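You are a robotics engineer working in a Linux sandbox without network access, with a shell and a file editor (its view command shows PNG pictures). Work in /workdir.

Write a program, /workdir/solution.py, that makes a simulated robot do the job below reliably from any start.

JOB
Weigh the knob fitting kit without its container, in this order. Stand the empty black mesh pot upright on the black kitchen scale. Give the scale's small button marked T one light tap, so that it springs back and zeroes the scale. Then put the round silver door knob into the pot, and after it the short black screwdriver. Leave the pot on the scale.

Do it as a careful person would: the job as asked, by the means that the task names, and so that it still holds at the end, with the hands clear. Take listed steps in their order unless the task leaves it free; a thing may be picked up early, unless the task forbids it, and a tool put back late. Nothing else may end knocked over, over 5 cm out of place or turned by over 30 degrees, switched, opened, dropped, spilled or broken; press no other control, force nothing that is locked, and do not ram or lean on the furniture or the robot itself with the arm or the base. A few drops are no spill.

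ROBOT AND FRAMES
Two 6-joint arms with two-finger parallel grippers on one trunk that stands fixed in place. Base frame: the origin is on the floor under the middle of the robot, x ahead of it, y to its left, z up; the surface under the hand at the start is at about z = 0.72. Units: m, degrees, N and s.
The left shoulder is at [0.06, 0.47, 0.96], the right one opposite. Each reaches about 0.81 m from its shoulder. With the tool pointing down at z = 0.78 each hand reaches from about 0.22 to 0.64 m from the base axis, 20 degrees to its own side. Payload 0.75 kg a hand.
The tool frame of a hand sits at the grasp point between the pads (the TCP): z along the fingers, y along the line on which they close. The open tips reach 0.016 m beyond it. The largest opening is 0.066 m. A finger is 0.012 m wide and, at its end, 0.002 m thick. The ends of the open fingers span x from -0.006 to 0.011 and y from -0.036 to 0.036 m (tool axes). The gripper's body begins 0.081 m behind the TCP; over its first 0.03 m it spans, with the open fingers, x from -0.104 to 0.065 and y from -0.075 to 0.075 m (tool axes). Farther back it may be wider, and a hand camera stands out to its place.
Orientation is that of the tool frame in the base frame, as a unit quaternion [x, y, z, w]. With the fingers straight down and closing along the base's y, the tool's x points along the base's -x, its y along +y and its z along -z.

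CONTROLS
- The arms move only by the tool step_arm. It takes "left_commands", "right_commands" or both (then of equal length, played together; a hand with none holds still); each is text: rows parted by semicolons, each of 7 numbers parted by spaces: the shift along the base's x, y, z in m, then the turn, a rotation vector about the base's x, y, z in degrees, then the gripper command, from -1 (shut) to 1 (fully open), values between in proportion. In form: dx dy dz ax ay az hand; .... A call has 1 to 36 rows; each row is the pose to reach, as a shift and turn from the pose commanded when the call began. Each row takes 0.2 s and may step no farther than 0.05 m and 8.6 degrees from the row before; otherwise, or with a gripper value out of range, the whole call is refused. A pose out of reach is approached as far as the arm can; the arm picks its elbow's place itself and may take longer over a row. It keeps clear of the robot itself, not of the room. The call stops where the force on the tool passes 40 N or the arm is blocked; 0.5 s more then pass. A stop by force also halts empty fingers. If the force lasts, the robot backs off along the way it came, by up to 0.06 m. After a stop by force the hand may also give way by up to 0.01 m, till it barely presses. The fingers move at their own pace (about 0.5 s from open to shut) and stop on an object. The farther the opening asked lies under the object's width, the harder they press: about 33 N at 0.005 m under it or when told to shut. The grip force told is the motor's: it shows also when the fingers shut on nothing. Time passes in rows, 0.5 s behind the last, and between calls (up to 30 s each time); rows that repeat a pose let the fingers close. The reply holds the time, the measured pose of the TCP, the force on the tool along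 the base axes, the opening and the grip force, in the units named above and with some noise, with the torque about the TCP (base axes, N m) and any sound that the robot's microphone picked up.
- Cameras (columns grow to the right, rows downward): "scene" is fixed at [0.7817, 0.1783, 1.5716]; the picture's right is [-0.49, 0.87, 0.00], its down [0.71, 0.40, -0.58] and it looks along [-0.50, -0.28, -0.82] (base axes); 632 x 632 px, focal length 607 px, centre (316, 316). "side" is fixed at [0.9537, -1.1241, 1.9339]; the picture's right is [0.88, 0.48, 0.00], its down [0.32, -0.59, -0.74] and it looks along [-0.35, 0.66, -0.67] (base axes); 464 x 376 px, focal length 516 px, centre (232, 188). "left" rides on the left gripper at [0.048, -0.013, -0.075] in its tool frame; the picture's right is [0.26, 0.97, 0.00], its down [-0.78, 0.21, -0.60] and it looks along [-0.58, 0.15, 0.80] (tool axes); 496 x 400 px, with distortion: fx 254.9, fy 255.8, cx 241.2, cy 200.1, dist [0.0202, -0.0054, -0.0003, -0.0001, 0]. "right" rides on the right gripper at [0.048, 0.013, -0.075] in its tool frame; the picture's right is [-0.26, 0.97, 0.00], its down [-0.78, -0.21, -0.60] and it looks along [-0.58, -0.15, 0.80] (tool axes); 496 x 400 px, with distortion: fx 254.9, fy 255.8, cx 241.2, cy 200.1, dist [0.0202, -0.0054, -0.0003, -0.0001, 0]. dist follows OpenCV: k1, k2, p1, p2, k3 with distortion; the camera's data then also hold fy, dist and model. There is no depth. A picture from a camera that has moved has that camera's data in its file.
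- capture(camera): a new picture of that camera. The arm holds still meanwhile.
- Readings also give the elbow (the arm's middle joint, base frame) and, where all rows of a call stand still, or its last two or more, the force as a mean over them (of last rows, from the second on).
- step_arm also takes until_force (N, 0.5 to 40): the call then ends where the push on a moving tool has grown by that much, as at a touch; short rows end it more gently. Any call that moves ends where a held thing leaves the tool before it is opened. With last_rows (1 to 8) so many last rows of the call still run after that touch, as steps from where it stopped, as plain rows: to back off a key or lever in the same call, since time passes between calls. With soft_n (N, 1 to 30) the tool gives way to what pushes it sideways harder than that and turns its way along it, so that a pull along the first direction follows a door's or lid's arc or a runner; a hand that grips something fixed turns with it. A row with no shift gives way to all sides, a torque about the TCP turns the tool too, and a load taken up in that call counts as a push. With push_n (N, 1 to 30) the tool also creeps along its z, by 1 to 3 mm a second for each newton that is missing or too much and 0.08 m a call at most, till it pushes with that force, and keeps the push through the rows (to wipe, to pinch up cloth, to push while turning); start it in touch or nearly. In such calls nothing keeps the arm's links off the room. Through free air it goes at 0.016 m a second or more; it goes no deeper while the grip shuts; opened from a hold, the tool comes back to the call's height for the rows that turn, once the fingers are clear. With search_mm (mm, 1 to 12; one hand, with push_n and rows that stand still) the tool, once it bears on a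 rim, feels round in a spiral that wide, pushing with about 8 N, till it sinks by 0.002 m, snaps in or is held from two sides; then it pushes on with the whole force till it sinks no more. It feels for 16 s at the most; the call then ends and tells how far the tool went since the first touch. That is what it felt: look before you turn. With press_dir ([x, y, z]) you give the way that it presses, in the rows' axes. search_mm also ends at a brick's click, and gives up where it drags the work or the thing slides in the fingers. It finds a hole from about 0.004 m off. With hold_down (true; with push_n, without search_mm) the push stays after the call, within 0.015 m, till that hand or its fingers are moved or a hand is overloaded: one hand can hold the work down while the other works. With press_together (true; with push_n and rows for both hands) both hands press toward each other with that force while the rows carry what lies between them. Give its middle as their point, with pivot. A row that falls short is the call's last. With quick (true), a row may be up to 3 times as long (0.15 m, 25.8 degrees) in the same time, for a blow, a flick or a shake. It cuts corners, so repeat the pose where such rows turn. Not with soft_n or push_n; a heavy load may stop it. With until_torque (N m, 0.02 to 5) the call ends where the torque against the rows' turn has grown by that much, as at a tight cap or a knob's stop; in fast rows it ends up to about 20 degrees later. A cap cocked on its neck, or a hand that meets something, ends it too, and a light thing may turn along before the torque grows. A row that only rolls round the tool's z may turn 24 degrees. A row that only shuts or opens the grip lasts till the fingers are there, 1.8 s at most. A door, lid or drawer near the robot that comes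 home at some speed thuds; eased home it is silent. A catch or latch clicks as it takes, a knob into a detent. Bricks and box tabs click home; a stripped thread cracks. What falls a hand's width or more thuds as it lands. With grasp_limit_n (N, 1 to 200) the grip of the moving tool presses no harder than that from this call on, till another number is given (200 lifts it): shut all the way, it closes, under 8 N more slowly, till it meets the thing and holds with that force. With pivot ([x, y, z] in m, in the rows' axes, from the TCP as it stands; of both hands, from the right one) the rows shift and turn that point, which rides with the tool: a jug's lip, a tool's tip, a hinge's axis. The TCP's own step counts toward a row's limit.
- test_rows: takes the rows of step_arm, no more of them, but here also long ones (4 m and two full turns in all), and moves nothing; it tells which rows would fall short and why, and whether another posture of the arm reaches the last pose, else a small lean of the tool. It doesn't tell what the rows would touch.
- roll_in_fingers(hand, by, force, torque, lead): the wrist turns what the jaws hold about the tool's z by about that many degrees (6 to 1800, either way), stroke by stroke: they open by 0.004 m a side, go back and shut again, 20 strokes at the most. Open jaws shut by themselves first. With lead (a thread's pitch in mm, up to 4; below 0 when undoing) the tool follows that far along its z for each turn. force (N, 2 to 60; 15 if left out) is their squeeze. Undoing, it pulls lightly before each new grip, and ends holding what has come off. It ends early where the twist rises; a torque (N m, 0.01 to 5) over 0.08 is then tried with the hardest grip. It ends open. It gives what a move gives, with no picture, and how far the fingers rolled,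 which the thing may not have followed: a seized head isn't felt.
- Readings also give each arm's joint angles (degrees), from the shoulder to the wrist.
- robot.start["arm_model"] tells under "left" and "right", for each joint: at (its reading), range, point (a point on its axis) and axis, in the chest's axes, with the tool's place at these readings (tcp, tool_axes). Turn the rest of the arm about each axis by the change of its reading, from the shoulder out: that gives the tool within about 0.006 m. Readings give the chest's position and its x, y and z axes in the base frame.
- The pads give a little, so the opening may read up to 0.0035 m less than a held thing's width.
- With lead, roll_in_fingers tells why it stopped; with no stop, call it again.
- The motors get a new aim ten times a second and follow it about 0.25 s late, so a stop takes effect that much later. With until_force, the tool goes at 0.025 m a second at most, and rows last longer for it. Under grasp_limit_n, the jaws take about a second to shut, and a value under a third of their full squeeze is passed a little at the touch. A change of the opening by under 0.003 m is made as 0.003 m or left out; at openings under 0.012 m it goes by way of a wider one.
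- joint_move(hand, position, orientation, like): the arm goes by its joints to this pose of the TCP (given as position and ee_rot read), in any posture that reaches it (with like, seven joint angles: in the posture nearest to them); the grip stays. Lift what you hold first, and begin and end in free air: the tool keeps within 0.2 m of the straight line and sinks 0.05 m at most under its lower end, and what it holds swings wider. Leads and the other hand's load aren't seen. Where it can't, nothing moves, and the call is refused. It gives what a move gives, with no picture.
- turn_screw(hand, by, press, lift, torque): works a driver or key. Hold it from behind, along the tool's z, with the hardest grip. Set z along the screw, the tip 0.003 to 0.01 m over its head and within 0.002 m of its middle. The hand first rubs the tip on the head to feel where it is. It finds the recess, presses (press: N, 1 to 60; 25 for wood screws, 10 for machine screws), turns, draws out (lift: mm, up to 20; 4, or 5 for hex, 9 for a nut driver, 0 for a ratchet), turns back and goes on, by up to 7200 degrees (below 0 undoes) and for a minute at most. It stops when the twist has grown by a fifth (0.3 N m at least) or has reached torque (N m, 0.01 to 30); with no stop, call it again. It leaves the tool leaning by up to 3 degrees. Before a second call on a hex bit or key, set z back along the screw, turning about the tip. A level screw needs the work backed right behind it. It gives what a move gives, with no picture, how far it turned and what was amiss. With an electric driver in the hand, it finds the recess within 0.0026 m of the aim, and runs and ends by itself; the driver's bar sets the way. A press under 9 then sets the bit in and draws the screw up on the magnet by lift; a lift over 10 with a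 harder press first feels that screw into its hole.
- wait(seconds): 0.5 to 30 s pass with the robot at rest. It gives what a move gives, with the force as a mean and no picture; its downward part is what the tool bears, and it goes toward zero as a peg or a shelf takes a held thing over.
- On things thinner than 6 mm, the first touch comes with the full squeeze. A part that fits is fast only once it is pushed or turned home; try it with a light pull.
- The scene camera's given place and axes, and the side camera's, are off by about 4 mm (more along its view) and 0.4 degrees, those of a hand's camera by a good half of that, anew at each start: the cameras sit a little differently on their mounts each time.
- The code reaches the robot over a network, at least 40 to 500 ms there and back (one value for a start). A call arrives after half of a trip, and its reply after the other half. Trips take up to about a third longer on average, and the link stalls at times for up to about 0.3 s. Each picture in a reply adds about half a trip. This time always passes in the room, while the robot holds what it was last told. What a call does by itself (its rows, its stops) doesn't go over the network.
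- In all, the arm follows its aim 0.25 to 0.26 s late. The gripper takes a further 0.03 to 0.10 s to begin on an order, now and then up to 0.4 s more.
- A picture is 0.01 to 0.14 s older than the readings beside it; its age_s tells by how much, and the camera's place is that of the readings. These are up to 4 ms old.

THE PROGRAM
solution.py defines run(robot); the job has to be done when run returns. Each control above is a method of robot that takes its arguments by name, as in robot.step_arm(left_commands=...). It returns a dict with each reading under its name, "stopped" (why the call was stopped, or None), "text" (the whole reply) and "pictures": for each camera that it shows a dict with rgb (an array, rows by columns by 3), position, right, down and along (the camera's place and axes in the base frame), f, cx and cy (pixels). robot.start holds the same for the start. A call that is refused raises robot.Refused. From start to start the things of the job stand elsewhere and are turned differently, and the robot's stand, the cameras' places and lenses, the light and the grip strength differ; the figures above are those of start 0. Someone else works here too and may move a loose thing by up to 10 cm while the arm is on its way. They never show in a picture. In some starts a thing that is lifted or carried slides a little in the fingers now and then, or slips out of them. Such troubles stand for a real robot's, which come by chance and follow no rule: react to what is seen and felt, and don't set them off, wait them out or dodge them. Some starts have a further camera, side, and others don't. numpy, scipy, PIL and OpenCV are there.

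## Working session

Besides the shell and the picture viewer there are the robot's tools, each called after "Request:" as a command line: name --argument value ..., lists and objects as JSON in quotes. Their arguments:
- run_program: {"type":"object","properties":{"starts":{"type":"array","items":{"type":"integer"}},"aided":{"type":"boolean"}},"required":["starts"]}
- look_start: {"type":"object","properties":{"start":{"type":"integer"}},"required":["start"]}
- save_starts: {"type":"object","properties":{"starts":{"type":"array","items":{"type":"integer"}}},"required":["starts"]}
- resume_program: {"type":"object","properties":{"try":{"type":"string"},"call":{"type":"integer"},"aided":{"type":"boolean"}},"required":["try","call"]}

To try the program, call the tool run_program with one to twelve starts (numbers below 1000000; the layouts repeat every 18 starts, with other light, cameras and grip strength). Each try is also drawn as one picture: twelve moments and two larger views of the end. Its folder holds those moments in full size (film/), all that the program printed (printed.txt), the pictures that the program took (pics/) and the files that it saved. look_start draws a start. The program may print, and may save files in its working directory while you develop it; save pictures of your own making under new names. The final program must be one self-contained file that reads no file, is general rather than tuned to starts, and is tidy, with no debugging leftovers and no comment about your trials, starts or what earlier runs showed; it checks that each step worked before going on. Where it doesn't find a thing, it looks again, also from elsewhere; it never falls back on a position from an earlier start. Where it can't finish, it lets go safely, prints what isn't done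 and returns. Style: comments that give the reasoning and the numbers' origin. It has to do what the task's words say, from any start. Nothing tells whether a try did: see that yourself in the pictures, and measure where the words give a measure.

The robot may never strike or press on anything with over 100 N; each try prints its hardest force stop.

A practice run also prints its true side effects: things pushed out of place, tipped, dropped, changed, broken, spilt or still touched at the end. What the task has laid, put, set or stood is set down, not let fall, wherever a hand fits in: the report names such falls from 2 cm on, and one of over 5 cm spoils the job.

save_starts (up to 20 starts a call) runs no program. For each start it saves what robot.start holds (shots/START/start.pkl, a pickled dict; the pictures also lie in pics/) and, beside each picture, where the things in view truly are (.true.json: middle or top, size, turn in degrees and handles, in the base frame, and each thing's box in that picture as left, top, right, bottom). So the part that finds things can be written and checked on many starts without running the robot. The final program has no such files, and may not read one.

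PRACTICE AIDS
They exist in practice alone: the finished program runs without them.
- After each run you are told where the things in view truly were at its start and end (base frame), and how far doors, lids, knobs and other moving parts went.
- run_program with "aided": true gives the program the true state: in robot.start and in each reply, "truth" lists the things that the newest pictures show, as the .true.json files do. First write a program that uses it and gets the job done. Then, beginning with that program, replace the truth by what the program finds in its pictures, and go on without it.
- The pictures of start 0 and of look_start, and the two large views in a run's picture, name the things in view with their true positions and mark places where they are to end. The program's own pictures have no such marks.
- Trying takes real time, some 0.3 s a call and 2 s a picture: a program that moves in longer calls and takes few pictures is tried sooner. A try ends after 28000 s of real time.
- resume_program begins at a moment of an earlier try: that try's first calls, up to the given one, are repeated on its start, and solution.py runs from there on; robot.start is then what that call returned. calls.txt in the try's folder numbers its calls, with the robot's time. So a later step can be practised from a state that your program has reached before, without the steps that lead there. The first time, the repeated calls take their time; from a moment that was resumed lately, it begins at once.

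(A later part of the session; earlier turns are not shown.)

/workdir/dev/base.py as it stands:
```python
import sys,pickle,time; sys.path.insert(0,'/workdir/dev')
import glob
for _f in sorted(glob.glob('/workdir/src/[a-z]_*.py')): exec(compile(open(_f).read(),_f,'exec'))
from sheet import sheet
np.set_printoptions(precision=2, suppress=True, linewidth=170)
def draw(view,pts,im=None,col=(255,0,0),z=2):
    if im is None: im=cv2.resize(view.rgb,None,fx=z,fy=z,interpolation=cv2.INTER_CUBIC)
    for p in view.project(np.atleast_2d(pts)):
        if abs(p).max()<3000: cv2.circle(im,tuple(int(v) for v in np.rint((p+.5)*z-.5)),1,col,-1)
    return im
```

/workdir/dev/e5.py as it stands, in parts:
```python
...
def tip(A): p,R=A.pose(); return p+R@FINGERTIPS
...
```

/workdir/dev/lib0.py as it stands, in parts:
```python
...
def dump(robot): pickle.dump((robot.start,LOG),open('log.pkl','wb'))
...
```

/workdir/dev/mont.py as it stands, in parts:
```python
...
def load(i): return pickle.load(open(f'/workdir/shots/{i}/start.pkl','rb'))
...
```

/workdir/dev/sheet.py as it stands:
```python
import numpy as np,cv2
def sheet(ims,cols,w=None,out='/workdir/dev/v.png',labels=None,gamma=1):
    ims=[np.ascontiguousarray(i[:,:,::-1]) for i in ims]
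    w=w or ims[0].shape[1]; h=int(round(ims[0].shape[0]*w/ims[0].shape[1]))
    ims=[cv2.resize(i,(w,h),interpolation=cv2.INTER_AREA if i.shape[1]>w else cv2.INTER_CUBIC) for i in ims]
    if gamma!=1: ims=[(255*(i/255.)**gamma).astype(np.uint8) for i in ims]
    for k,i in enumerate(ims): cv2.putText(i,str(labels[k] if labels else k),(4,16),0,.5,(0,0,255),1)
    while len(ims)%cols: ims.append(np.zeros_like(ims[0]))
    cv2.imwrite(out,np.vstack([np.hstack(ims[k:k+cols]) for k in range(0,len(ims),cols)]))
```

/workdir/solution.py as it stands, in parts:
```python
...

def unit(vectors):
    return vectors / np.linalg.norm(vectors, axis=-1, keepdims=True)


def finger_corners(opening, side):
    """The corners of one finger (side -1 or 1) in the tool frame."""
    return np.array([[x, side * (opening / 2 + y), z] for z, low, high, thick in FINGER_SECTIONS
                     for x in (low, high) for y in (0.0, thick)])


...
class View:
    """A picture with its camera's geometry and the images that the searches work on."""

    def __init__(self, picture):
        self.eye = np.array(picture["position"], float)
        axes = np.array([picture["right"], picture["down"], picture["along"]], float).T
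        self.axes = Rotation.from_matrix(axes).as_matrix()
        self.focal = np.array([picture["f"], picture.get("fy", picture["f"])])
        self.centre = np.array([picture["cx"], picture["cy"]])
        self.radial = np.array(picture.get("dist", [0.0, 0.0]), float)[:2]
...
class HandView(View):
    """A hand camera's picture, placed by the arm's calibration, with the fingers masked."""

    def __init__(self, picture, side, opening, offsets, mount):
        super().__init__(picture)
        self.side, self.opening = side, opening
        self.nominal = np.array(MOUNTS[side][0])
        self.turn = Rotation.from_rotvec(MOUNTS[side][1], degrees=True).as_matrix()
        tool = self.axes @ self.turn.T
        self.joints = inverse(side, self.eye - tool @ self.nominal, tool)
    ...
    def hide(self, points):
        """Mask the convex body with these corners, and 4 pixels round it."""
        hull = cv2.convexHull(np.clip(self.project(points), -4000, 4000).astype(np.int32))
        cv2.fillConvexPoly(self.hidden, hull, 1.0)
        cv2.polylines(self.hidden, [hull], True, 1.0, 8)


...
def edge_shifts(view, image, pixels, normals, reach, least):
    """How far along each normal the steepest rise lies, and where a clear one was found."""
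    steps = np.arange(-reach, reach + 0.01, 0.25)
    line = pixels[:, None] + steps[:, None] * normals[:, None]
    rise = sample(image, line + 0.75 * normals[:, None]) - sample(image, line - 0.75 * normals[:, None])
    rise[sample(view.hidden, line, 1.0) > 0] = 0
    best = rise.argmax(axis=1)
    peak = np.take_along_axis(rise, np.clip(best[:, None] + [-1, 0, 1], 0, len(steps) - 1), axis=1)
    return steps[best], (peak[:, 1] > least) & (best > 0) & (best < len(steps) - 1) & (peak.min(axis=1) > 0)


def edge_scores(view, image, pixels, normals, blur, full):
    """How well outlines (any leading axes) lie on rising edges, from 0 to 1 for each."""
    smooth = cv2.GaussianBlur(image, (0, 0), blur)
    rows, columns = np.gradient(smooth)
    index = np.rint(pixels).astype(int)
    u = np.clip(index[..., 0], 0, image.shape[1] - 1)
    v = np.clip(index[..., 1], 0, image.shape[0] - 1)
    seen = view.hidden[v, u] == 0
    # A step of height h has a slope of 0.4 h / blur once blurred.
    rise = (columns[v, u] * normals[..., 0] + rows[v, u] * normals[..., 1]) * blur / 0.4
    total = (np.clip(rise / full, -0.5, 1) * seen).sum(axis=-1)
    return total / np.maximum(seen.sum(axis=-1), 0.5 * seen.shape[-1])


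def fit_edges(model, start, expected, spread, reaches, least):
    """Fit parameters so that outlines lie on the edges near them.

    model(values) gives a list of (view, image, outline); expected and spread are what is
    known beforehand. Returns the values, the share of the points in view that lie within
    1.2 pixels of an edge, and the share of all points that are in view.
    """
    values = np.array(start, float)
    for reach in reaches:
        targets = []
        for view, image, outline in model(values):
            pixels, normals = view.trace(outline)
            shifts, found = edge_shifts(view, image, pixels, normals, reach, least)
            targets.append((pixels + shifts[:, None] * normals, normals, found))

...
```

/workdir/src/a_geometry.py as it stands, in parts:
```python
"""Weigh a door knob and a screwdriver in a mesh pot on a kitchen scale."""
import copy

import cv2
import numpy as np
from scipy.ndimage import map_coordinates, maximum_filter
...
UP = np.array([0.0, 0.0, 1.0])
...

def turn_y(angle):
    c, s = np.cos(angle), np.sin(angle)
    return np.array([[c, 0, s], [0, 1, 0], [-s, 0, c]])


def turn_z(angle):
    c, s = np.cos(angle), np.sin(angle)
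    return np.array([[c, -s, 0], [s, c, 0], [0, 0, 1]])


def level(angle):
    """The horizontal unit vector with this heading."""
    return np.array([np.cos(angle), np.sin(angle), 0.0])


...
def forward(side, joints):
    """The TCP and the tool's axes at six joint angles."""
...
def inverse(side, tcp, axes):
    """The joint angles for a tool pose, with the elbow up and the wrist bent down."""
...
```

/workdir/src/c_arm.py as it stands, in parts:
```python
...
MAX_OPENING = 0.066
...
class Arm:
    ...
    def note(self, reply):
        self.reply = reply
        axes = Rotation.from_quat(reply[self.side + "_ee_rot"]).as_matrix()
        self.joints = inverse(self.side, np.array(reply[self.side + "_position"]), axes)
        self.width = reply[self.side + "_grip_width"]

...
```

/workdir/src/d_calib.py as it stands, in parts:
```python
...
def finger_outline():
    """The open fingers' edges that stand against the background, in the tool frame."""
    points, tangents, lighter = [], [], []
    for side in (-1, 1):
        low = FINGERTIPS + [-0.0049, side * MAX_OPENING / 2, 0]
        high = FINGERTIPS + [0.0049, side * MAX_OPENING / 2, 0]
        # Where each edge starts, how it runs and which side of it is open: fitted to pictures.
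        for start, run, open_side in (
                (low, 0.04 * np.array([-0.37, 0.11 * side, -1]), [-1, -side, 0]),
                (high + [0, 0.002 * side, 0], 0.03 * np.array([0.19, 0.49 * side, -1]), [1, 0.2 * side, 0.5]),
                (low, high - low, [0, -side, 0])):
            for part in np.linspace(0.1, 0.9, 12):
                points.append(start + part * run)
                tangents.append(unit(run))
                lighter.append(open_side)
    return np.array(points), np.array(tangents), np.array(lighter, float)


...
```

View /workdir/dev/v.png

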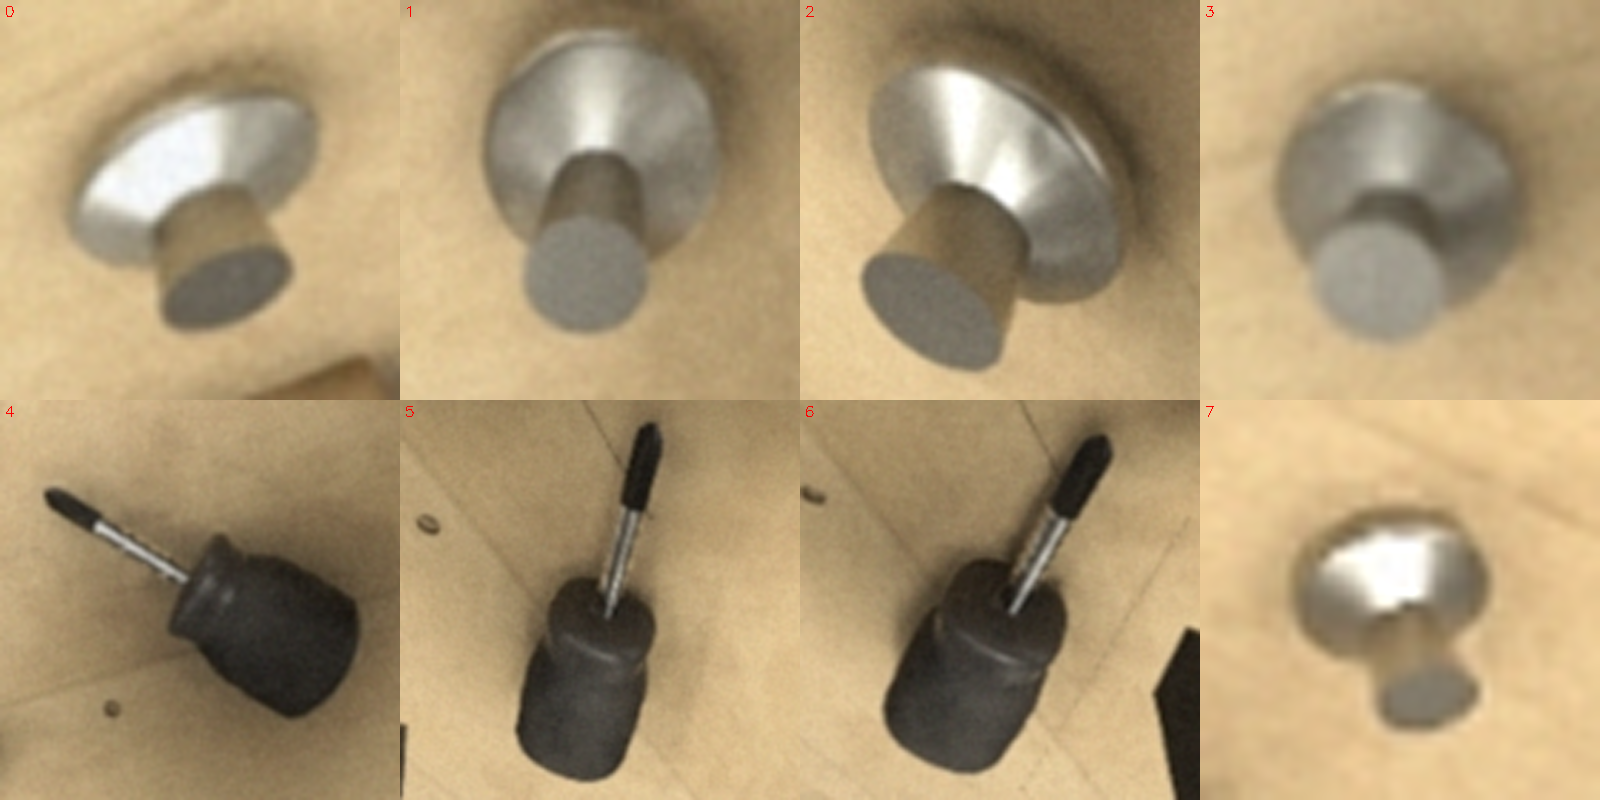

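```bash
cd /workdir && cat > dev/a8.py <<'E'
exec(open('/workdir/dev/base.py').read())
L=pickle.load(open('runs/007_start9/log.pkl','rb')); ims=[]
for i,(u,v),r in ((14,(165,120),110),(7,(160,115),115),(29,(255,85),85),(30,(250,100),130),(16,(255,195),70),(40,(250,410),70),(4,(85,75),85),(12,(135,140),135)):
    ims.append(L[i]['pic']['rgb'][max(v-r,0):max(v-r,0)+2*r,u-r:u+r])
sheet(ims,4,480,gamma=.7)
E
python3 dev/a8.py
```

```text
(no output)
```

View /workdir/dev/v.png

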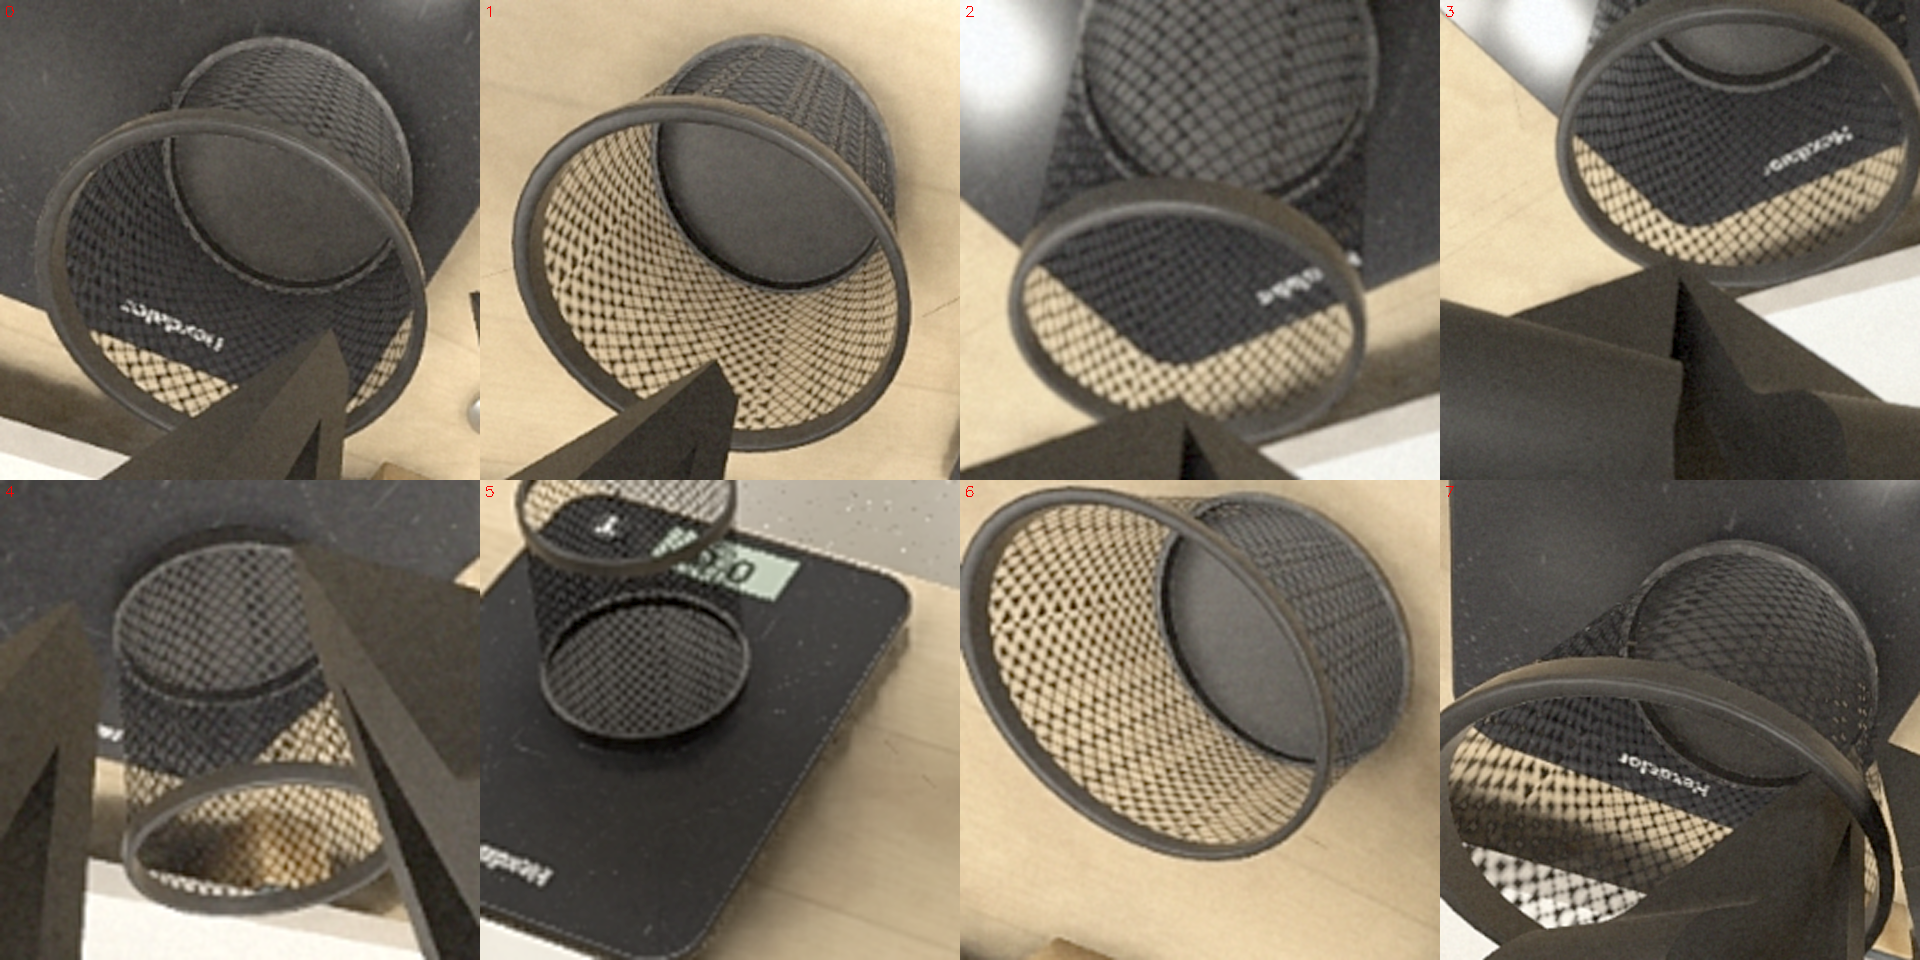

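```bash
cd /workdir && mkdir -p old && cp -r src old/src1 && cat > src/b_views.py <<'E'


# ---------------------------------------------------------------- cameras

# The hand cameras' nominal place and rotation vector (degrees) in the tool frame,
# from the cameras' data and the tool readings beside them.
MOUNTS = {"left": ([0.04776, -0.01253, -0.07477], [-31.144, -23.955, 72.452]),
          "right": ([0.04780, 0.01258, -0.07529], [-25.667, -33.379, 100.805])}
# The middle of the fingertips' end edge in the tool frame, measured in the hand cameras.
FINGERTIPS = np.array([0.0037, 0.0, 0.016])
# Sections of the wedge-shaped fingers, measured in the pictures:
# tool z, lowest and highest x, and how far the outer face lies outside the opening.
FINGER_SECTIONS = np.array([(0.016, -0.002, 0.009, 0.002), (-0.006, -0.010, 0.016, 0.013),
                            (-0.029, -0.019, 0.024, 0.024), (-0.042, -0.025, 0.032, 0.026),
                            (-0.052, -0.025, 0.030, 0.027)])


def finger_corners(opening, side):
    """The corners of one finger (side -1 or 1) in the tool frame."""
    return np.array([[x, side * (opening / 2 + y), z] for z, low, high, thick in FINGER_SECTIONS
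                     for x in (low, high) for y in (0.0, thick)])


def sample(image, pixels, outside=0.0):
    return map_coordinates(image, [pixels[..., 1], pixels[..., 0]], order=1, cval=outside)


class View:
    """A picture with its camera's geometry and the images that the searches work on."""

    def __init__(self, picture):
        self.eye = np.array(picture["position"], float)
        axes = np.array([picture["right"], picture["down"], picture["along"]], float).T
        self.axes = Rotation.from_matrix(axes).as_matrix()
        self.focal = np.array([picture["f"], picture.get("fy", picture["f"])])
        self.centre = np.array([picture["cx"], picture["cy"]])
        self.radial = np.array(picture.get("dist", [0.0, 0.0]), float)[:2]
        self.rgb = picture["rgb"]
        colour = cv2.GaussianBlur(self.rgb.astype(np.float32), (0, 0), 0.8)
        self.images = {
            # The root evens out the contrast of edges in light and in shade.
            "light": np.sqrt(colour.mean(axis=2)),
            # Red over blue sets the wood off from grey, black and silver things in any light.
            # The added 25 keeps the grain of black pixels from counting as colour, and the
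            # factor makes a clear edge as high a step as in the other image.
            "warmth": 16 * np.log((colour[..., 0] + 25) / (colour[..., 2] + 25))}
        self.slopes = {}
        self.hidden = np.ones(colour.shape[:2], np.float32)
        self.hidden[2:-2, 2:-2] = 0

    def project(self, points):
        local = (points - self.eye) @ self.axes
        flat = local[..., :2] / np.maximum(local[..., 2:], 1e-3)
        radius2 = np.minimum((flat**2).sum(axis=-1, keepdims=True), 2.0)   # beyond the corners
        return flat * (1 + self.radial[0] * radius2 + self.radial[1] * radius2**2) * self.focal + self.centre

    def sees(self, points):
        return sample(self.hidden, self.project(points), 1.0) == 0

    def pixels_per_metre(self, point):
        return self.focal[0] / np.linalg.norm(point - self.eye)

    def trace(self, outline):
        """An outline's pixels and its unit normals in the picture, toward the rising side."""
        pixels = self.project(outline.points)
        normals = unit((self.project(outline.points + 1e-4 * outline.tangents) - pixels)[:, ::-1] * [1, -1])
        toward = self.project(outline.points + 1e-4 * outline.rising) - pixels
        return pixels, normals * np.where(dot(normals, toward) < 0, -1, 1)[:, None]

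    def hide(self, points):
        """Mask the convex body with these corners, and 4 pixels round it."""
        hull = cv2.convexHull(np.clip(self.project(points), -4000, 4000).astype(np.int32))
        cv2.fillConvexPoly(self.hidden, hull, 1.0)
        cv2.polylines(self.hidden, [hull], True, 1.0, 8)


class HandView(View):
    """A hand camera's picture, placed by the arm's calibration, with the fingers masked."""

    def __init__(self, picture, side, opening, offsets, mount):
        super().__init__(picture)
        self.side = side
        self.nominal = np.array(MOUNTS[side][0])
        self.turn = Rotation.from_rotvec(MOUNTS[side][1], degrees=True).as_matrix()
        tool = self.axes @ self.turn.T
        self.joints = inverse(side, self.eye - tool @ self.nominal, tool)
        self.place(offsets, mount)
        self.border = self.hidden.copy()
        for finger in (-1, 1):
            self.hide(self.from_tool(finger_corners(opening, finger)))

    def place(self, offsets, mount):
        self.tcp, self.tool = forward(self.side, self.joints + offsets)
        self.eye = self.from_tool(self.nominal + mount)
        self.axes = self.tool @ self.turn
        return self

    def from_tool(self, points):
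        return self.tcp + points @ self.tool.T


# ---------------------------------------------------------------- fitting outlines to edges

# Points on a thing's edges, the edges' directions, the side on which the image rises,
# and whether the point shows from where the camera is.
Outline = namedtuple("Outline", "points tangents rising shown")
# The step in an image that counts as a full edge, and the least that counts at all:
# black on wood is a step of 5 to 8, the cameras' grain makes steps of up to 0.4.
FULL_EDGE, LEAST_EDGE = 3.0, 0.7


def join(*outlines):
    return Outline(*(np.concatenate(parts) for parts in zip(*outlines)))


def edge_shifts(view, channel, pixels, normals, reach):
    """How far along each normal the steepest rise lies, and where a clear one was found."""
    image = view.images[channel]
    steps = np.arange(-reach, reach + 0.01, 0.25)
    line = pixels[:, None] + steps[:, None] * normals[:, None]
    rise = sample(image, line + 0.75 * normals[:, None]) - sample(image, line - 0.75 * normals[:, None])
    rise[sample(view.hidden, line, 1.0) > 0] = 0
    best = rise.argmax(axis=1)
    peak = np.take_along_axis(rise, np.clip(best[:, None] + [-1, 0, 1], 0, len(steps) - 1), axis=1)
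    return steps[best], (peak[:, 1] > LEAST_EDGE) & (best > 0) & (best < len(steps) - 1) & (peak.min(axis=1) > 0)


def edge_scores(view, channel, pixels, normals, blur):
    """How well outlines (any leading axes) lie on rising edges, from 0 to 1 for each."""
    blur = round(2 * blur) / 2
    if (channel, blur) not in view.slopes:
        # A step of height h has a slope of 0.4 h / blur once blurred.
        smooth = cv2.GaussianBlur(view.images[channel], (0, 0), blur)
        view.slopes[channel, blur] = np.gradient(smooth * np.hypot(blur, 1.0) / 0.4)
    rows, columns = view.slopes[channel, blur]
    index = np.rint(pixels).astype(int)
    u = np.clip(index[..., 0], 0, rows.shape[1] - 1)
    v = np.clip(index[..., 1], 0, rows.shape[0] - 1)
    seen = view.hidden[v, u] == 0
    # What slopes along the outline, not across it, is another thing's edge.
    across = columns[v, u] * normals[..., 0] + rows[v, u] * normals[..., 1]
    along = columns[v, u] * normals[..., 1] - rows[v, u] * normals[..., 0]
    total = (np.clip((across - 0.5 * np.abs(along)) / FULL_EDGE, -0.3, 1) * seen).sum(axis=-1)
    return total / np.maximum(seen.sum(axis=-1), 0.6 * seen.shape[-1])


def robust(errors, scale):
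    """Residuals for Cauchy's loss, which shrugs off wrong edges."""
    return np.sign(errors) * scale * np.sqrt(np.log1p((errors / scale)**2))


def fit_edges(model, channel, start, expected, spread, reaches):
    """Fit parameters so that outlines lie on the edges near them.

    model(values) gives a list of (view, outline); expected and spread are what is known
    beforehand. Returns the values, the share of the points in view that lie within
    1.5 pixels of an edge, and the share of all points that are in view.
    """
    values = np.array(start, float)
    for reach in reaches:
        targets = []
        for view, outline in model(values):
            pixels, normals = view.trace(outline)
            shifts, found = edge_shifts(view, channel, pixels, normals, reach)
            targets.append((pixels + shifts[:, None] * normals, normals, found & outline.shown))

        def misfit(trial):
            errors = np.concatenate([dot(view.project(outline.points) - edge, normals)[found]
                                     for (view, outline), (edge, normals, found) in zip(model(trial), targets)])
            # Neighbouring points err alike, so each counts as if it were good to only 1.5 pixels.
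            return np.concatenate([robust(errors, reach / 4) / 1.5, (trial - expected) / spread])

        values = least_squares(misfit, values, x_scale=spread, max_nfev=10).x
    hits, seen = [], []
    for view, outline in model(values):
        shifts, found = edge_shifts(view, channel, *view.trace(outline), 3)
        hits.append((found & (np.abs(shifts) <= 1.5))[outline.shown])
        seen.append(view.sees(outline.points)[outline.shown])
    hits, seen = np.concatenate(hits), np.concatenate(seen)
    return values, (hits & seen).sum() / max(seen.sum(), 1), seen.mean()
E
cat > src/c_things.py <<'E'


# ---------------------------------------------------------------- the things

# A place is six numbers: a thing's origin and the direction of its axis. All sizes were
# measured in the hand cameras' pictures.
BENCH = 0.72
# The scale's origin is the middle of its top; its axis runs from the display to the pan.
SCALE_HALF, SCALE_CORNER, SCALE_HEIGHT = (0.110, 0.085), 0.020, 0.018
DISPLAY, DISPLAY_HALF = np.array([-0.088, 0.0, 0.0]), (0.013, 0.031)
BUTTON, BUTTON_TRAVEL = np.array([-0.086, -0.055, 0.003]), 0.002
PAN, PAN_HALF = np.array([0.018, 0.0, 0.0]), 0.070
# The pot's and the knob's origins are the middles of their feet. The knob stands on its head.
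POT_RADIUS, POT_HEIGHT, POT_WALL, POT_FLOOR = 0.040, 0.098, 0.003, 0.003
KNOB_RADIUS, KNOB_HEIGHT, KNOB_BRIM, STEM_RADIUS = 0.016, 0.028, 0.007, 0.0075
# The screwdriver's origin is the middle of its handle; its axis runs to the tip.
# The profile lists radii by their distance along that axis.
DRIVER_PROFILE = np.array([(-0.028, 0.012), (-0.024, 0.016), (-0.016, 0.0175), (-0.006, 0.0168),
                           (0.008, 0.015), (0.020, 0.0105), (0.026, 0.012), (0.029, 0.011),
                           (0.030, 0.003), (0.063, 0.003), (0.067, 0.001)])
DRIVER_HEIGHT = 0.016


def upright(point):
    return np.concatenate([point, UP])


def scale_frame(place):
    return turn_z(np.arctan2(place[4], place[3]))


def on_scale(place, points):
    """Points given in the scale's own frame, in the base frame."""
    return place[:3] + points @ scale_frame(place).T


def spokes(axis, count):
    """Unit vectors all round an axis."""
    first = unit(np.cross(axis, [0.6, 0.48, 0.64]))   # any direction that no axis here takes
    angles = np.arange(count)[:, None] * 2 * np.pi / count
    return np.cos(angles) * first + np.sin(angles) * np.cross(axis, first)


def hoop(place, eye, along, radius, count, section=(1e-5, 1e-5), inner=False):
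    """The outer or inner edge of a ring round a thing's axis, as it shows from the eye.

    The section holds the half width and half height of the ring's oval cross-section.
    """
    axis = unit(place[3:])
    outward = spokes(axis, count)
    middle = place[:3] + along * axis + radius * outward
    tangents = np.cross(axis, outward)
    rising = unit(np.cross(tangents, middle - eye))
    rising *= np.where((dot(rising, outward) < 0) != inner, -1, 1)[:, None]
    wide, high = section[0] * dot(rising, outward), section[1] * (rising @ axis)
    bulge = (section[0] * wide[:, None] * outward + section[1] * high[:, None] * axis) / np.hypot(wide, high)[:, None]
    return Outline(middle + bulge, tangents, rising, np.ones(count, bool))


def flanks(place, eye, profile, stations):
    """The two side edges of a turned shape at these distances along its axis."""
    axis = unit(place[3:])
    radius = np.interp(stations, *profile.T)
    slope = (np.interp(stations + 0.001, *profile.T) - np.interp(stations - 0.001, *profile.T)) / 0.002
    middle = place[:3] + stations[:, None] * axis
    rays = unit(middle - eye)
    sideways = np.cross(axis, rays)
    # The edge lies where the surface's normal is square to the ray.
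    cosine = slope * (rays @ axis) / np.linalg.norm(sideways, axis=1)
    shown, cosine = np.abs(cosine) < 0.8, np.clip(cosine, -0.8, 0.8)[:, None]
    edges = []
    for side in (-1, 1):
        outward = cosine * np.cross(unit(sideways), axis) + side * np.sqrt(1 - cosine**2) * unit(sideways)
        edges.append(Outline(middle + radius[:, None] * outward, axis + slope[:, None] * outward,
                             outward - slope[:, None] * axis, shown))
    return join(*edges)


@functools.cache
def rounded_box(half, corner, spacing):
    """Points round a rectangle with rounded corners, and their outward directions."""
    points, outward = [], []
    for quarter in range(4):
        out, along = level(quarter * np.pi / 2), level((quarter + 1) * np.pi / 2)
        depth, length = half[quarter % 2], half[1 - quarter % 2] - max(corner, 0.002)
        for shift in np.linspace(-length, length, int(2 * length / spacing) + 1):
            points.append(depth * out + shift * along)
            outward.append(out)
        for angle in np.radians([15, 35, 55, 75]) if corner else []:
            outward.append(level(quarter * np.pi / 2 + angle))
            points.append((depth - corner) * out + length * along + corner * outward[-1])
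    return np.array(points), np.array(outward)


def scale_outline(place, eye, rough=False):
    """The top's edge and the pale display.

    On the near side the scale's flank and shadow blur the edge, so that is for rough searches.
    """
    rim, outward = rounded_box(SCALE_HALF, SCALE_CORNER, 0.008)
    window, out_of_window = rounded_box(DISPLAY_HALF, 0, 0.003)
    points = on_scale(place, np.concatenate([rim, window + DISPLAY]))
    rising = np.concatenate([outward, -out_of_window]) @ scale_frame(place).T
    shown = (dot(eye - points, rising) < 0.01) | (np.arange(len(points)) >= len(rim)) | rough
    return Outline(points, np.cross(UP, rising), rising, shown)


def pot_outline(place, eye, rough=False):
    """Both edges of the rim and the outer edge of the foot; the mesh between has no clear edge."""
    rim = (place, eye, POT_HEIGHT - 0.003, POT_RADIUS - 0.0015, 48, (0.0015, 0.003))
    return join(hoop(*rim), hoop(*rim, inner=True),
                hoop(place, eye, 0.003, POT_RADIUS - 0.002, 40, (0.0015, 0.003)))


def knob_outline(place, eye, rough=False):
    """The brim and the stem's end: these faces show grey, the others mirror the wood."""
    brim = hoop(place, eye, KNOB_BRIM, KNOB_RADIUS, 40)
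    end = hoop(place, eye, KNOB_HEIGHT, STEM_RADIUS, 20)

    def off_axis(points, along):
        """How far from the axis the rays through the points pass that height."""
        axis, rays = unit(place[3:]), points - eye
        centre = place[:3] + along * axis
        return np.linalg.norm(eye + rays * ((centre - eye) @ axis / (rays @ axis))[:, None] - centre, axis=1)

    clear = np.min([off_axis(brim.points, along) for along in np.linspace(0.012, KNOB_HEIGHT, 5)], axis=0)
    # The end shows against the wood, and against the stem's own side, but not against the brim.
    return join(brim._replace(shown=clear > STEM_RADIUS + 0.001),
                end._replace(shown=off_axis(end.points, KNOB_BRIM) > KNOB_RADIUS + 0.001))


def driver_outline(place, eye, rough=False):
    """The black handle and the black end of the shaft."""
    axis = unit(place[3:])
    parts = [flanks(place, eye, DRIVER_PROFILE, np.r_[-0.024:0.019:0.003, 0.055:0.064:0.002])]
    for along, radius, way in ((-0.0245, 0.0125, -1), (0.0265, 0.0095, 1)):
        end = hoop(place, eye, along, radius, 24, (0.003, 0.003))
        # Only the arc that bounds the handle's end shows, less where the shaft crosses it.
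        facing = way * (end.rising @ axis) / np.linalg.norm(np.cross(axis, unit(place[:3] - eye)))
        parts.append(end._replace(shown=facing > 0.3))
    return join(*parts)


# For each thing: its outline and the image in which that shows, the radius and height of
# the blob it makes on the bench, its origin's height over the bench, whether it lies (so
# that its heading counts), and the range of its brightness over that of the wood around it.
Thing = namedtuple("Thing", "name outline channel blob_radius blob_height height lies shade")
SCALE = Thing("scale", scale_outline, "light", 0.09, SCALE_HEIGHT, SCALE_HEIGHT, True, (0.0, 0.85))
POT = Thing("pot", pot_outline, "light", POT_RADIUS, 0.003, 0.0, False, (0.0, 0.85))
KNOB = Thing("knob", knob_outline, "warmth", KNOB_RADIUS, 0.012, 0.0, False, (0.7, 1.5))
DRIVER = Thing("screwdriver", driver_outline, "light", 0.02, DRIVER_HEIGHT, DRIVER_HEIGHT, True, (0.0, 0.8))
E
cat > src/d_find.py <<'E'


# ---------------------------------------------------------------- finding things

# A thing's place, the share of its visible outline that lies on edges, and the share in view.
Sighting = namedtuple("Sighting", "place support in_view")


def blobs(view, thing, low, high, count):
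    """The points of the bench between two corners where a blob of the thing's size stands out."""
    cell = thing.blob_radius / 6
    x, y = np.meshgrid(*(np.arange(a - 12 * cell, b + 12 * cell, cell) for a, b in zip(low, high)), indexing="ij")
    points = np.dstack([x, y, np.full(x.shape, BENCH + thing.blob_height)])
    seen = view.sees(points).astype(np.float32)
    flat = sample(view.images[thing.channel], view.project(points)) * seen

    def mean(cells):
        return cv2.GaussianBlur(flat, (0, 0), cells) / (cv2.GaussianBlur(seen, (0, 0), cells) + 1e-6)

    # Broad edges and corners stand out less than a blob that differs from all its sides.
    middle, around = mean(3), mean(2)
    sides = [np.roll(np.where(seen > 0, around, np.nan), (round(12 * way[0]), round(12 * way[1])), (0, 1))
             for way in map(level, np.arange(8) * np.pi / 4)]
    contrast = np.nan_to_num(np.sort(sides, axis=0)[2] - middle) * seen
    contrast[:12], contrast[-12:], contrast[:, :12], contrast[:, -12:] = 0, 0, 0, 0
    peaks = (contrast == maximum_filter(contrast, 9)) & (contrast > LEAST_EDGE)
    return points[peaks][np.argsort(-contrast[peaks])[:count]]


def best_guess(view, thing, guesses, reach, step):
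    """Of these places, each shifted sideways within the reach, the one that lies best on edges."""
    span = np.arange(-reach, reach + step / 2, step)
    shifts = np.array([[x, y, 0, 0, 0, 0] for x in span for y in span])
    blur = max(1.0, 0.7 * step * view.pixels_per_metre(guesses[0][:3]))
    best = (-1.0, guesses[0])
    for place in guesses:
        outline = thing.outline(place, view.eye, rough=True)
        pixels = view.project(outline.points[outline.shown] + shifts[:, None, :3])
        scores = edge_scores(view, thing.channel, pixels, view.trace(outline)[1][outline.shown], blur)
        if scores.max() > best[0]:
            best = (scores.max(), place + shifts[scores.argmax()])
    return best


def refine(views, thing, place, reach, height=0.003, tilt=0.002):
    """Fit a thing that is known to within the reach; its height and tilt may give as told."""
    turn = 0.2 if thing.lies else tilt
    spread = np.array([0.02, 0.02, height, turn, turn, tilt])
    pixels = max(reach * views[0].pixels_per_metre(place[:3]), 3)
    values, support, in_view = fit_edges(
        lambda trial: [(view, thing.outline(trial, view.eye)) for view in views],
        thing.channel, place, place, spread, np.geomspace(pixels, 2.5, 4))
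    return Sighting(np.concatenate([values[:3], unit(values[3:])]), support, in_view)


def shade(view, thing, place):
    """The brightness of a thing's blob over that of the wood around it."""
    middle = np.array([*place[:2], BENCH + thing.blob_height])
    ring = thing.blob_radius * spokes(UP, 24)
    inside, outside = (sample(view.images["light"], view.project(points[view.sees(points)]))
                       for points in (middle + 0.55 * ring, middle + 1.8 * ring))
    return np.median(inside) / np.percentile(outside, 70) if len(inside) and len(outside) else np.nan


def search(view, thing, low, high, height=0.003):
    """The best sighting of a thing on the bench between two corners, or None."""
    step = min(thing.blob_radius / 6, 0.006)
    axes = [level(angle) for angle in np.arange(0, 2 * np.pi, 2 * step / thing.blob_radius / 2)] if thing.lies else [UP]
    guesses = [best_guess(view, thing, [np.array([*blob[:2], BENCH + thing.height, *axis]) for axis in axes],
                          0.45 * thing.blob_radius, step) for blob in blobs(view, thing, low, high, 6)]
    sightings = []
    for score, place in sorted(guesses, key=lambda guess: -guess[0])[:3]:
        sighting = refine([view], thing, place, 1.5 * step, height)
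        if score > 0.15 and thing.shade[0] < shade(view, thing, sighting.place) < thing.shade[1]:
            sightings.append(sighting)
    return max(sightings, key=lambda found: found.support * min(found.in_view, 0.8), default=None)
E
git init -q 2>/dev/null; mv src/c_arm.py src/e_arm.py; rm src/d_calib.py
python3 - <<'E'
s=open('/workdir/src/a_geometry.py').read()
s=s.replace("import copy\n","import copy\nimport functools\nfrom collections import namedtuple\n")
s=s.replace('''def turn_y(angle):''','''def unit(vectors):
    return vectors / np.linalg.norm(vectors, axis=-1, keepdims=True)


def dot(first, second):
    return (first * second).sum(axis=-1)


def turn_y(angle):''')
open('/workdir/src/a_geometry.py','w').write(s)
E
cat > src/f_calib.py <<'E'


# ---------------------------------------------------------------- calibration

def finger_outline(shift):
    """The open fingers' edges that stand against the background, in the tool frame."""
    points, tangents, rising = [], [], []
    for side in (-1, 1):
        low = FINGERTIPS + [-0.0049, side * MAX_OPENING / 2, 0]
        high = FINGERTIPS + [0.0049, side * MAX_OPENING / 2, 0]
        # Where each edge starts, how it runs and which side of it is open: fitted to pictures.
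        for start, run, open_side in (
                (low, 0.04 * np.array([-0.37, 0.11 * side, -1]), [-1, -side, 0]),
                (high + [0, 0.002 * side, 0], 0.03 * np.array([0.19, 0.49 * side, -1]), [1, 0.2 * side, 0.5]),
                (low, high - low, [0, -side, 0])):
            for part in np.linspace(0.1, 0.9, 12):
                points.append(start + part * run)
                tangents.append(unit(run))
                rising.append(open_side)
    return Outline(np.array(points) + shift, np.array(tangents), np.array(rising, float), np.ones(len(points), bool))


def fit_mount(views):
    """The camera's shift on its mount, from where the open fingers show, and the fit's support."""
    bare = [copy.copy(view) for view in views]
    for view in bare:
        view.hidden, view.eye, view.axes = view.border, view.nominal, view.turn
    return fit_edges(lambda shift: [(view, finger_outline(-shift)) for view in bare], "light",
                     np.zeros(3), np.zeros(3), np.full(3, 0.002), (14, 8, 4, 3))[:2]


def match_scale(view, scale):
    """Points of the scale with their pixels and normals, found with the camera left free.

    None if the scale doesn't show well enough.
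    """
    free = copy.copy(view)

    def model(values):
        free.axes = view.axes @ Rotation.from_rotvec(values[:3]).as_matrix()
        free.eye = view.eye + values[3:]
        return [(free, outline)]

    # The hand's angle errs by up to 6 degrees, and its place by as much as 4 more would make.
    outline = scale_outline(scale, view.eye, rough=True)
    steps = np.radians(np.arange(-10.5, 11, 1.5))
    turns = np.array([[a, b, c] for a in steps for b in steps for c in steps[2:-2]])
    rays = np.einsum("nj,tkj->tnk", (outline.points - view.eye) @ view.axes,
                     view.axes @ Rotation.from_rotvec(-turns).as_matrix())
    scores = edge_scores(view, "light", view.project(view.eye + rays), view.trace(outline)[1], 5.0)
    spread = np.array([0.06, 0.06, 0.06, 0.012, 0.012, 0.012])
    values = fit_edges(model, "light", [*turns[scores.argmax()], 0, 0, 0], np.zeros(6), spread, (16, 10))[0]
    outline = scale_outline(scale, view.eye)
    values, support, in_view = fit_edges(model, "light", values, np.zeros(6), spread, (8, 5, 3))
    if support < 0.7 or in_view < 0.5:
        return None
    pixels, normals = model(values)[0][0].trace(outline)
    shifts, found = edge_shifts(free, "light", pixels, normals, 2.5)
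    found &= outline.shown
    return view, ((outline.points - scale[:3]) @ scale_frame(scale))[found], (pixels + shifts[:, None] * normals)[found], normals[found]


def fit_offsets(matches, scale, mount):
    """The joint offsets and the scale's place that explain all matches, and the misfit in pixels.

    The scale's place came from another camera, so it may give by that camera's error.
    """
    def moved(values):
        return np.concatenate([scale[:3] + [*values[6:8], 0], turn_z(values[8]) @ scale[3:]])

    def errors(values):
        return np.concatenate([dot(view.place(values[:6], mount).project(on_scale(moved(values), points)) - pixels,
                                   normals) for view, points, pixels, normals in matches])

    spread = np.array([*np.radians([1.2, 1.2, 1.2, 2.5, 2.5, 2.5]), 0.007, 0.007, np.radians(0.7)])
    values = np.zeros(9)
    for tolerance in (20.0, 1.0):
        values = least_squares(lambda trial: np.concatenate([robust(errors(trial), tolerance) / 1.5, trial / spread]),
                               values, x_scale=spread).x
    return values[:6], moved(values), np.percentile(np.abs(errors(values)), 80)
E
cat > dev/a9.py <<'E'
exec(open('/workdir/dev/base.py').read())
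L=pickle.load(open('runs/007_start9/log.pkl','rb')); scale=np.array([.45,-.1,.738,1,0,0]); cal={}
for side,ids in (('left',(1,2,3)),('right',(0,4,5))):
    t=time.time(); V=[HandView(L[i]['pic'],side,L[i]['w'],np.zeros(6),np.zeros(3)) for i in ids]
    m,sup=fit_mount(V); print(side,m*1e3,sup,[fit_mount([v])[0]*1e3 for v in V])
    M=[match_scale(v.place(np.zeros(6),m),scale) for v in V[1:]]
    off,sc,err=fit_offsets(M,scale,m); print(np.degrees(off),(sc-scale)*1e3,err,time.time()-t); cal[side]=off,m,sc-scale
pickle.dump(cal,open('dev/cal9.pkl','wb'))
NAMES={'pot':'pen pot','knob':'spare door knob','screwdriver':'stubby screwdriver','scale':'kitchen scale'}
ims=[]
for i,th in ((4,POT),(6,POT),(7,POT),(0,POT),(2,KNOB),(3,KNOB),(24,KNOB),(41,KNOB),(43,KNOB),(41,DRIVER),(42,DRIVER),(43,DRIVER)):
    e=L[i]; off,m,b=cal[e['cam']]; v=HandView(e['pic'],e['cam'],e['w'],off,m); T=[t for t in e['truth'] if t['name']==NAMES[th.name]][0]
    c=np.array(T['centre']); t=time.time(); s=search(v,th,c[:2]-.12,c[:2]+.12)
    if s is None: print(i,th.name,None); continue
    if th is DRIVER: c-=.0195*level(np.radians(T['yaw']))
    print(i,th.name,(s.place[:3]-[*c[:2],BENCH+th.height]-b[:3])*1e3,'yaw %.1f'%(np.degrees(np.arctan2(s.place[4],s.place[3]))-T['yaw']) if th.lies else '','sup %.2f %.2f shade %.2f t %.1f'%(s.support,s.in_view,shade(v,th,s.place),time.time()-t))
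    o=th.outline(s.place,v.eye); px=v.project(o.points); im=draw(v,o.points[o.shown],col=(0,255,0),z=4); mid=((px.max(0)+px.min(0))*2).astype(int); r=int(np.ptp(px,axis=0).max()*2.4)
    ims.append(cv2.getRectSubPix(im,(2*r,2*r),tuple(map(float,mid))))
sheet(ims,4,480)
E
python3 dev/a9.py
```

```text
left [-0.7   0.02 -1.45] 0.8518518518518519 [array([-0.74,  0.06, -1.37]), array([-0.71, -0.01, -1.41]), array([-0.63, -0.02, -1.55])]
[-2.23 -0.59  0.44  5.43 -2.76 -2.4 ] [ 8.39  0.24  0.   -0.   -1.61  0.  ] 0.3068176918341411 0.5006399154663086
right [2.78 0.04 2.29] 0.8611111111111112 [array([2.77, 0.04, 2.24]), array([2.79, 0.04, 2.26]), array([2.75, 0.04, 2.28])]
[ 0.53 -1.53  1.09  0.65 -0.54 -2.  ] [-0.67  1.52  0.   -0.02 -5.72  0.  ] 0.5023047246125454 0.456646203994751
4 pot [-5.37  0.37  6.05]  sup 0.50 0.98 shade 0.65 t 0.3
6 pot [-5.57 -0.89  7.24]  sup 0.71 0.99 shade 0.54 t 0.3
7 pot [-5.32  0.19  8.09]  sup 0.58 0.88 shade 0.60 t 0.3
0 pot [-3.86  0.24  1.32]  sup 0.48 0.64 shade 0.59 t 0.3
2 knob [ 2.32  2.7  -1.28]  sup 0.88 1.00 shade 0.85 t 0.3
3 knob [ 4.1   2.75 -1.98]  sup 0.98 1.00 shade 0.85 t 0.3
24 knob [-0.42 -0.68  0.54]  sup 0.79 1.00 shade 0.83 t 0.3
41 knob [-1.16  0.54 -0.64]  sup 0.79 1.00 shade 0.84 t 0.3
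43 knob [3.43 1.66 1.76]  sup 0.63 1.00 shade 0.81 t 0.3
41 screwdriver [-2.67  0.54  0.53] yaw -2.9 sup 0.75 1.00 shade 0.60 t 0.3
42 screwdriver [ 5.42  9.53 -0.45] yaw 183.9 sup 0.45 1.00 shade 0.60 t 0.5
43 screwdriver [-3.57 -1.38 -0.97] yaw 0.7 sup 0.53 1.00 shade 0.56 t 0.5
```

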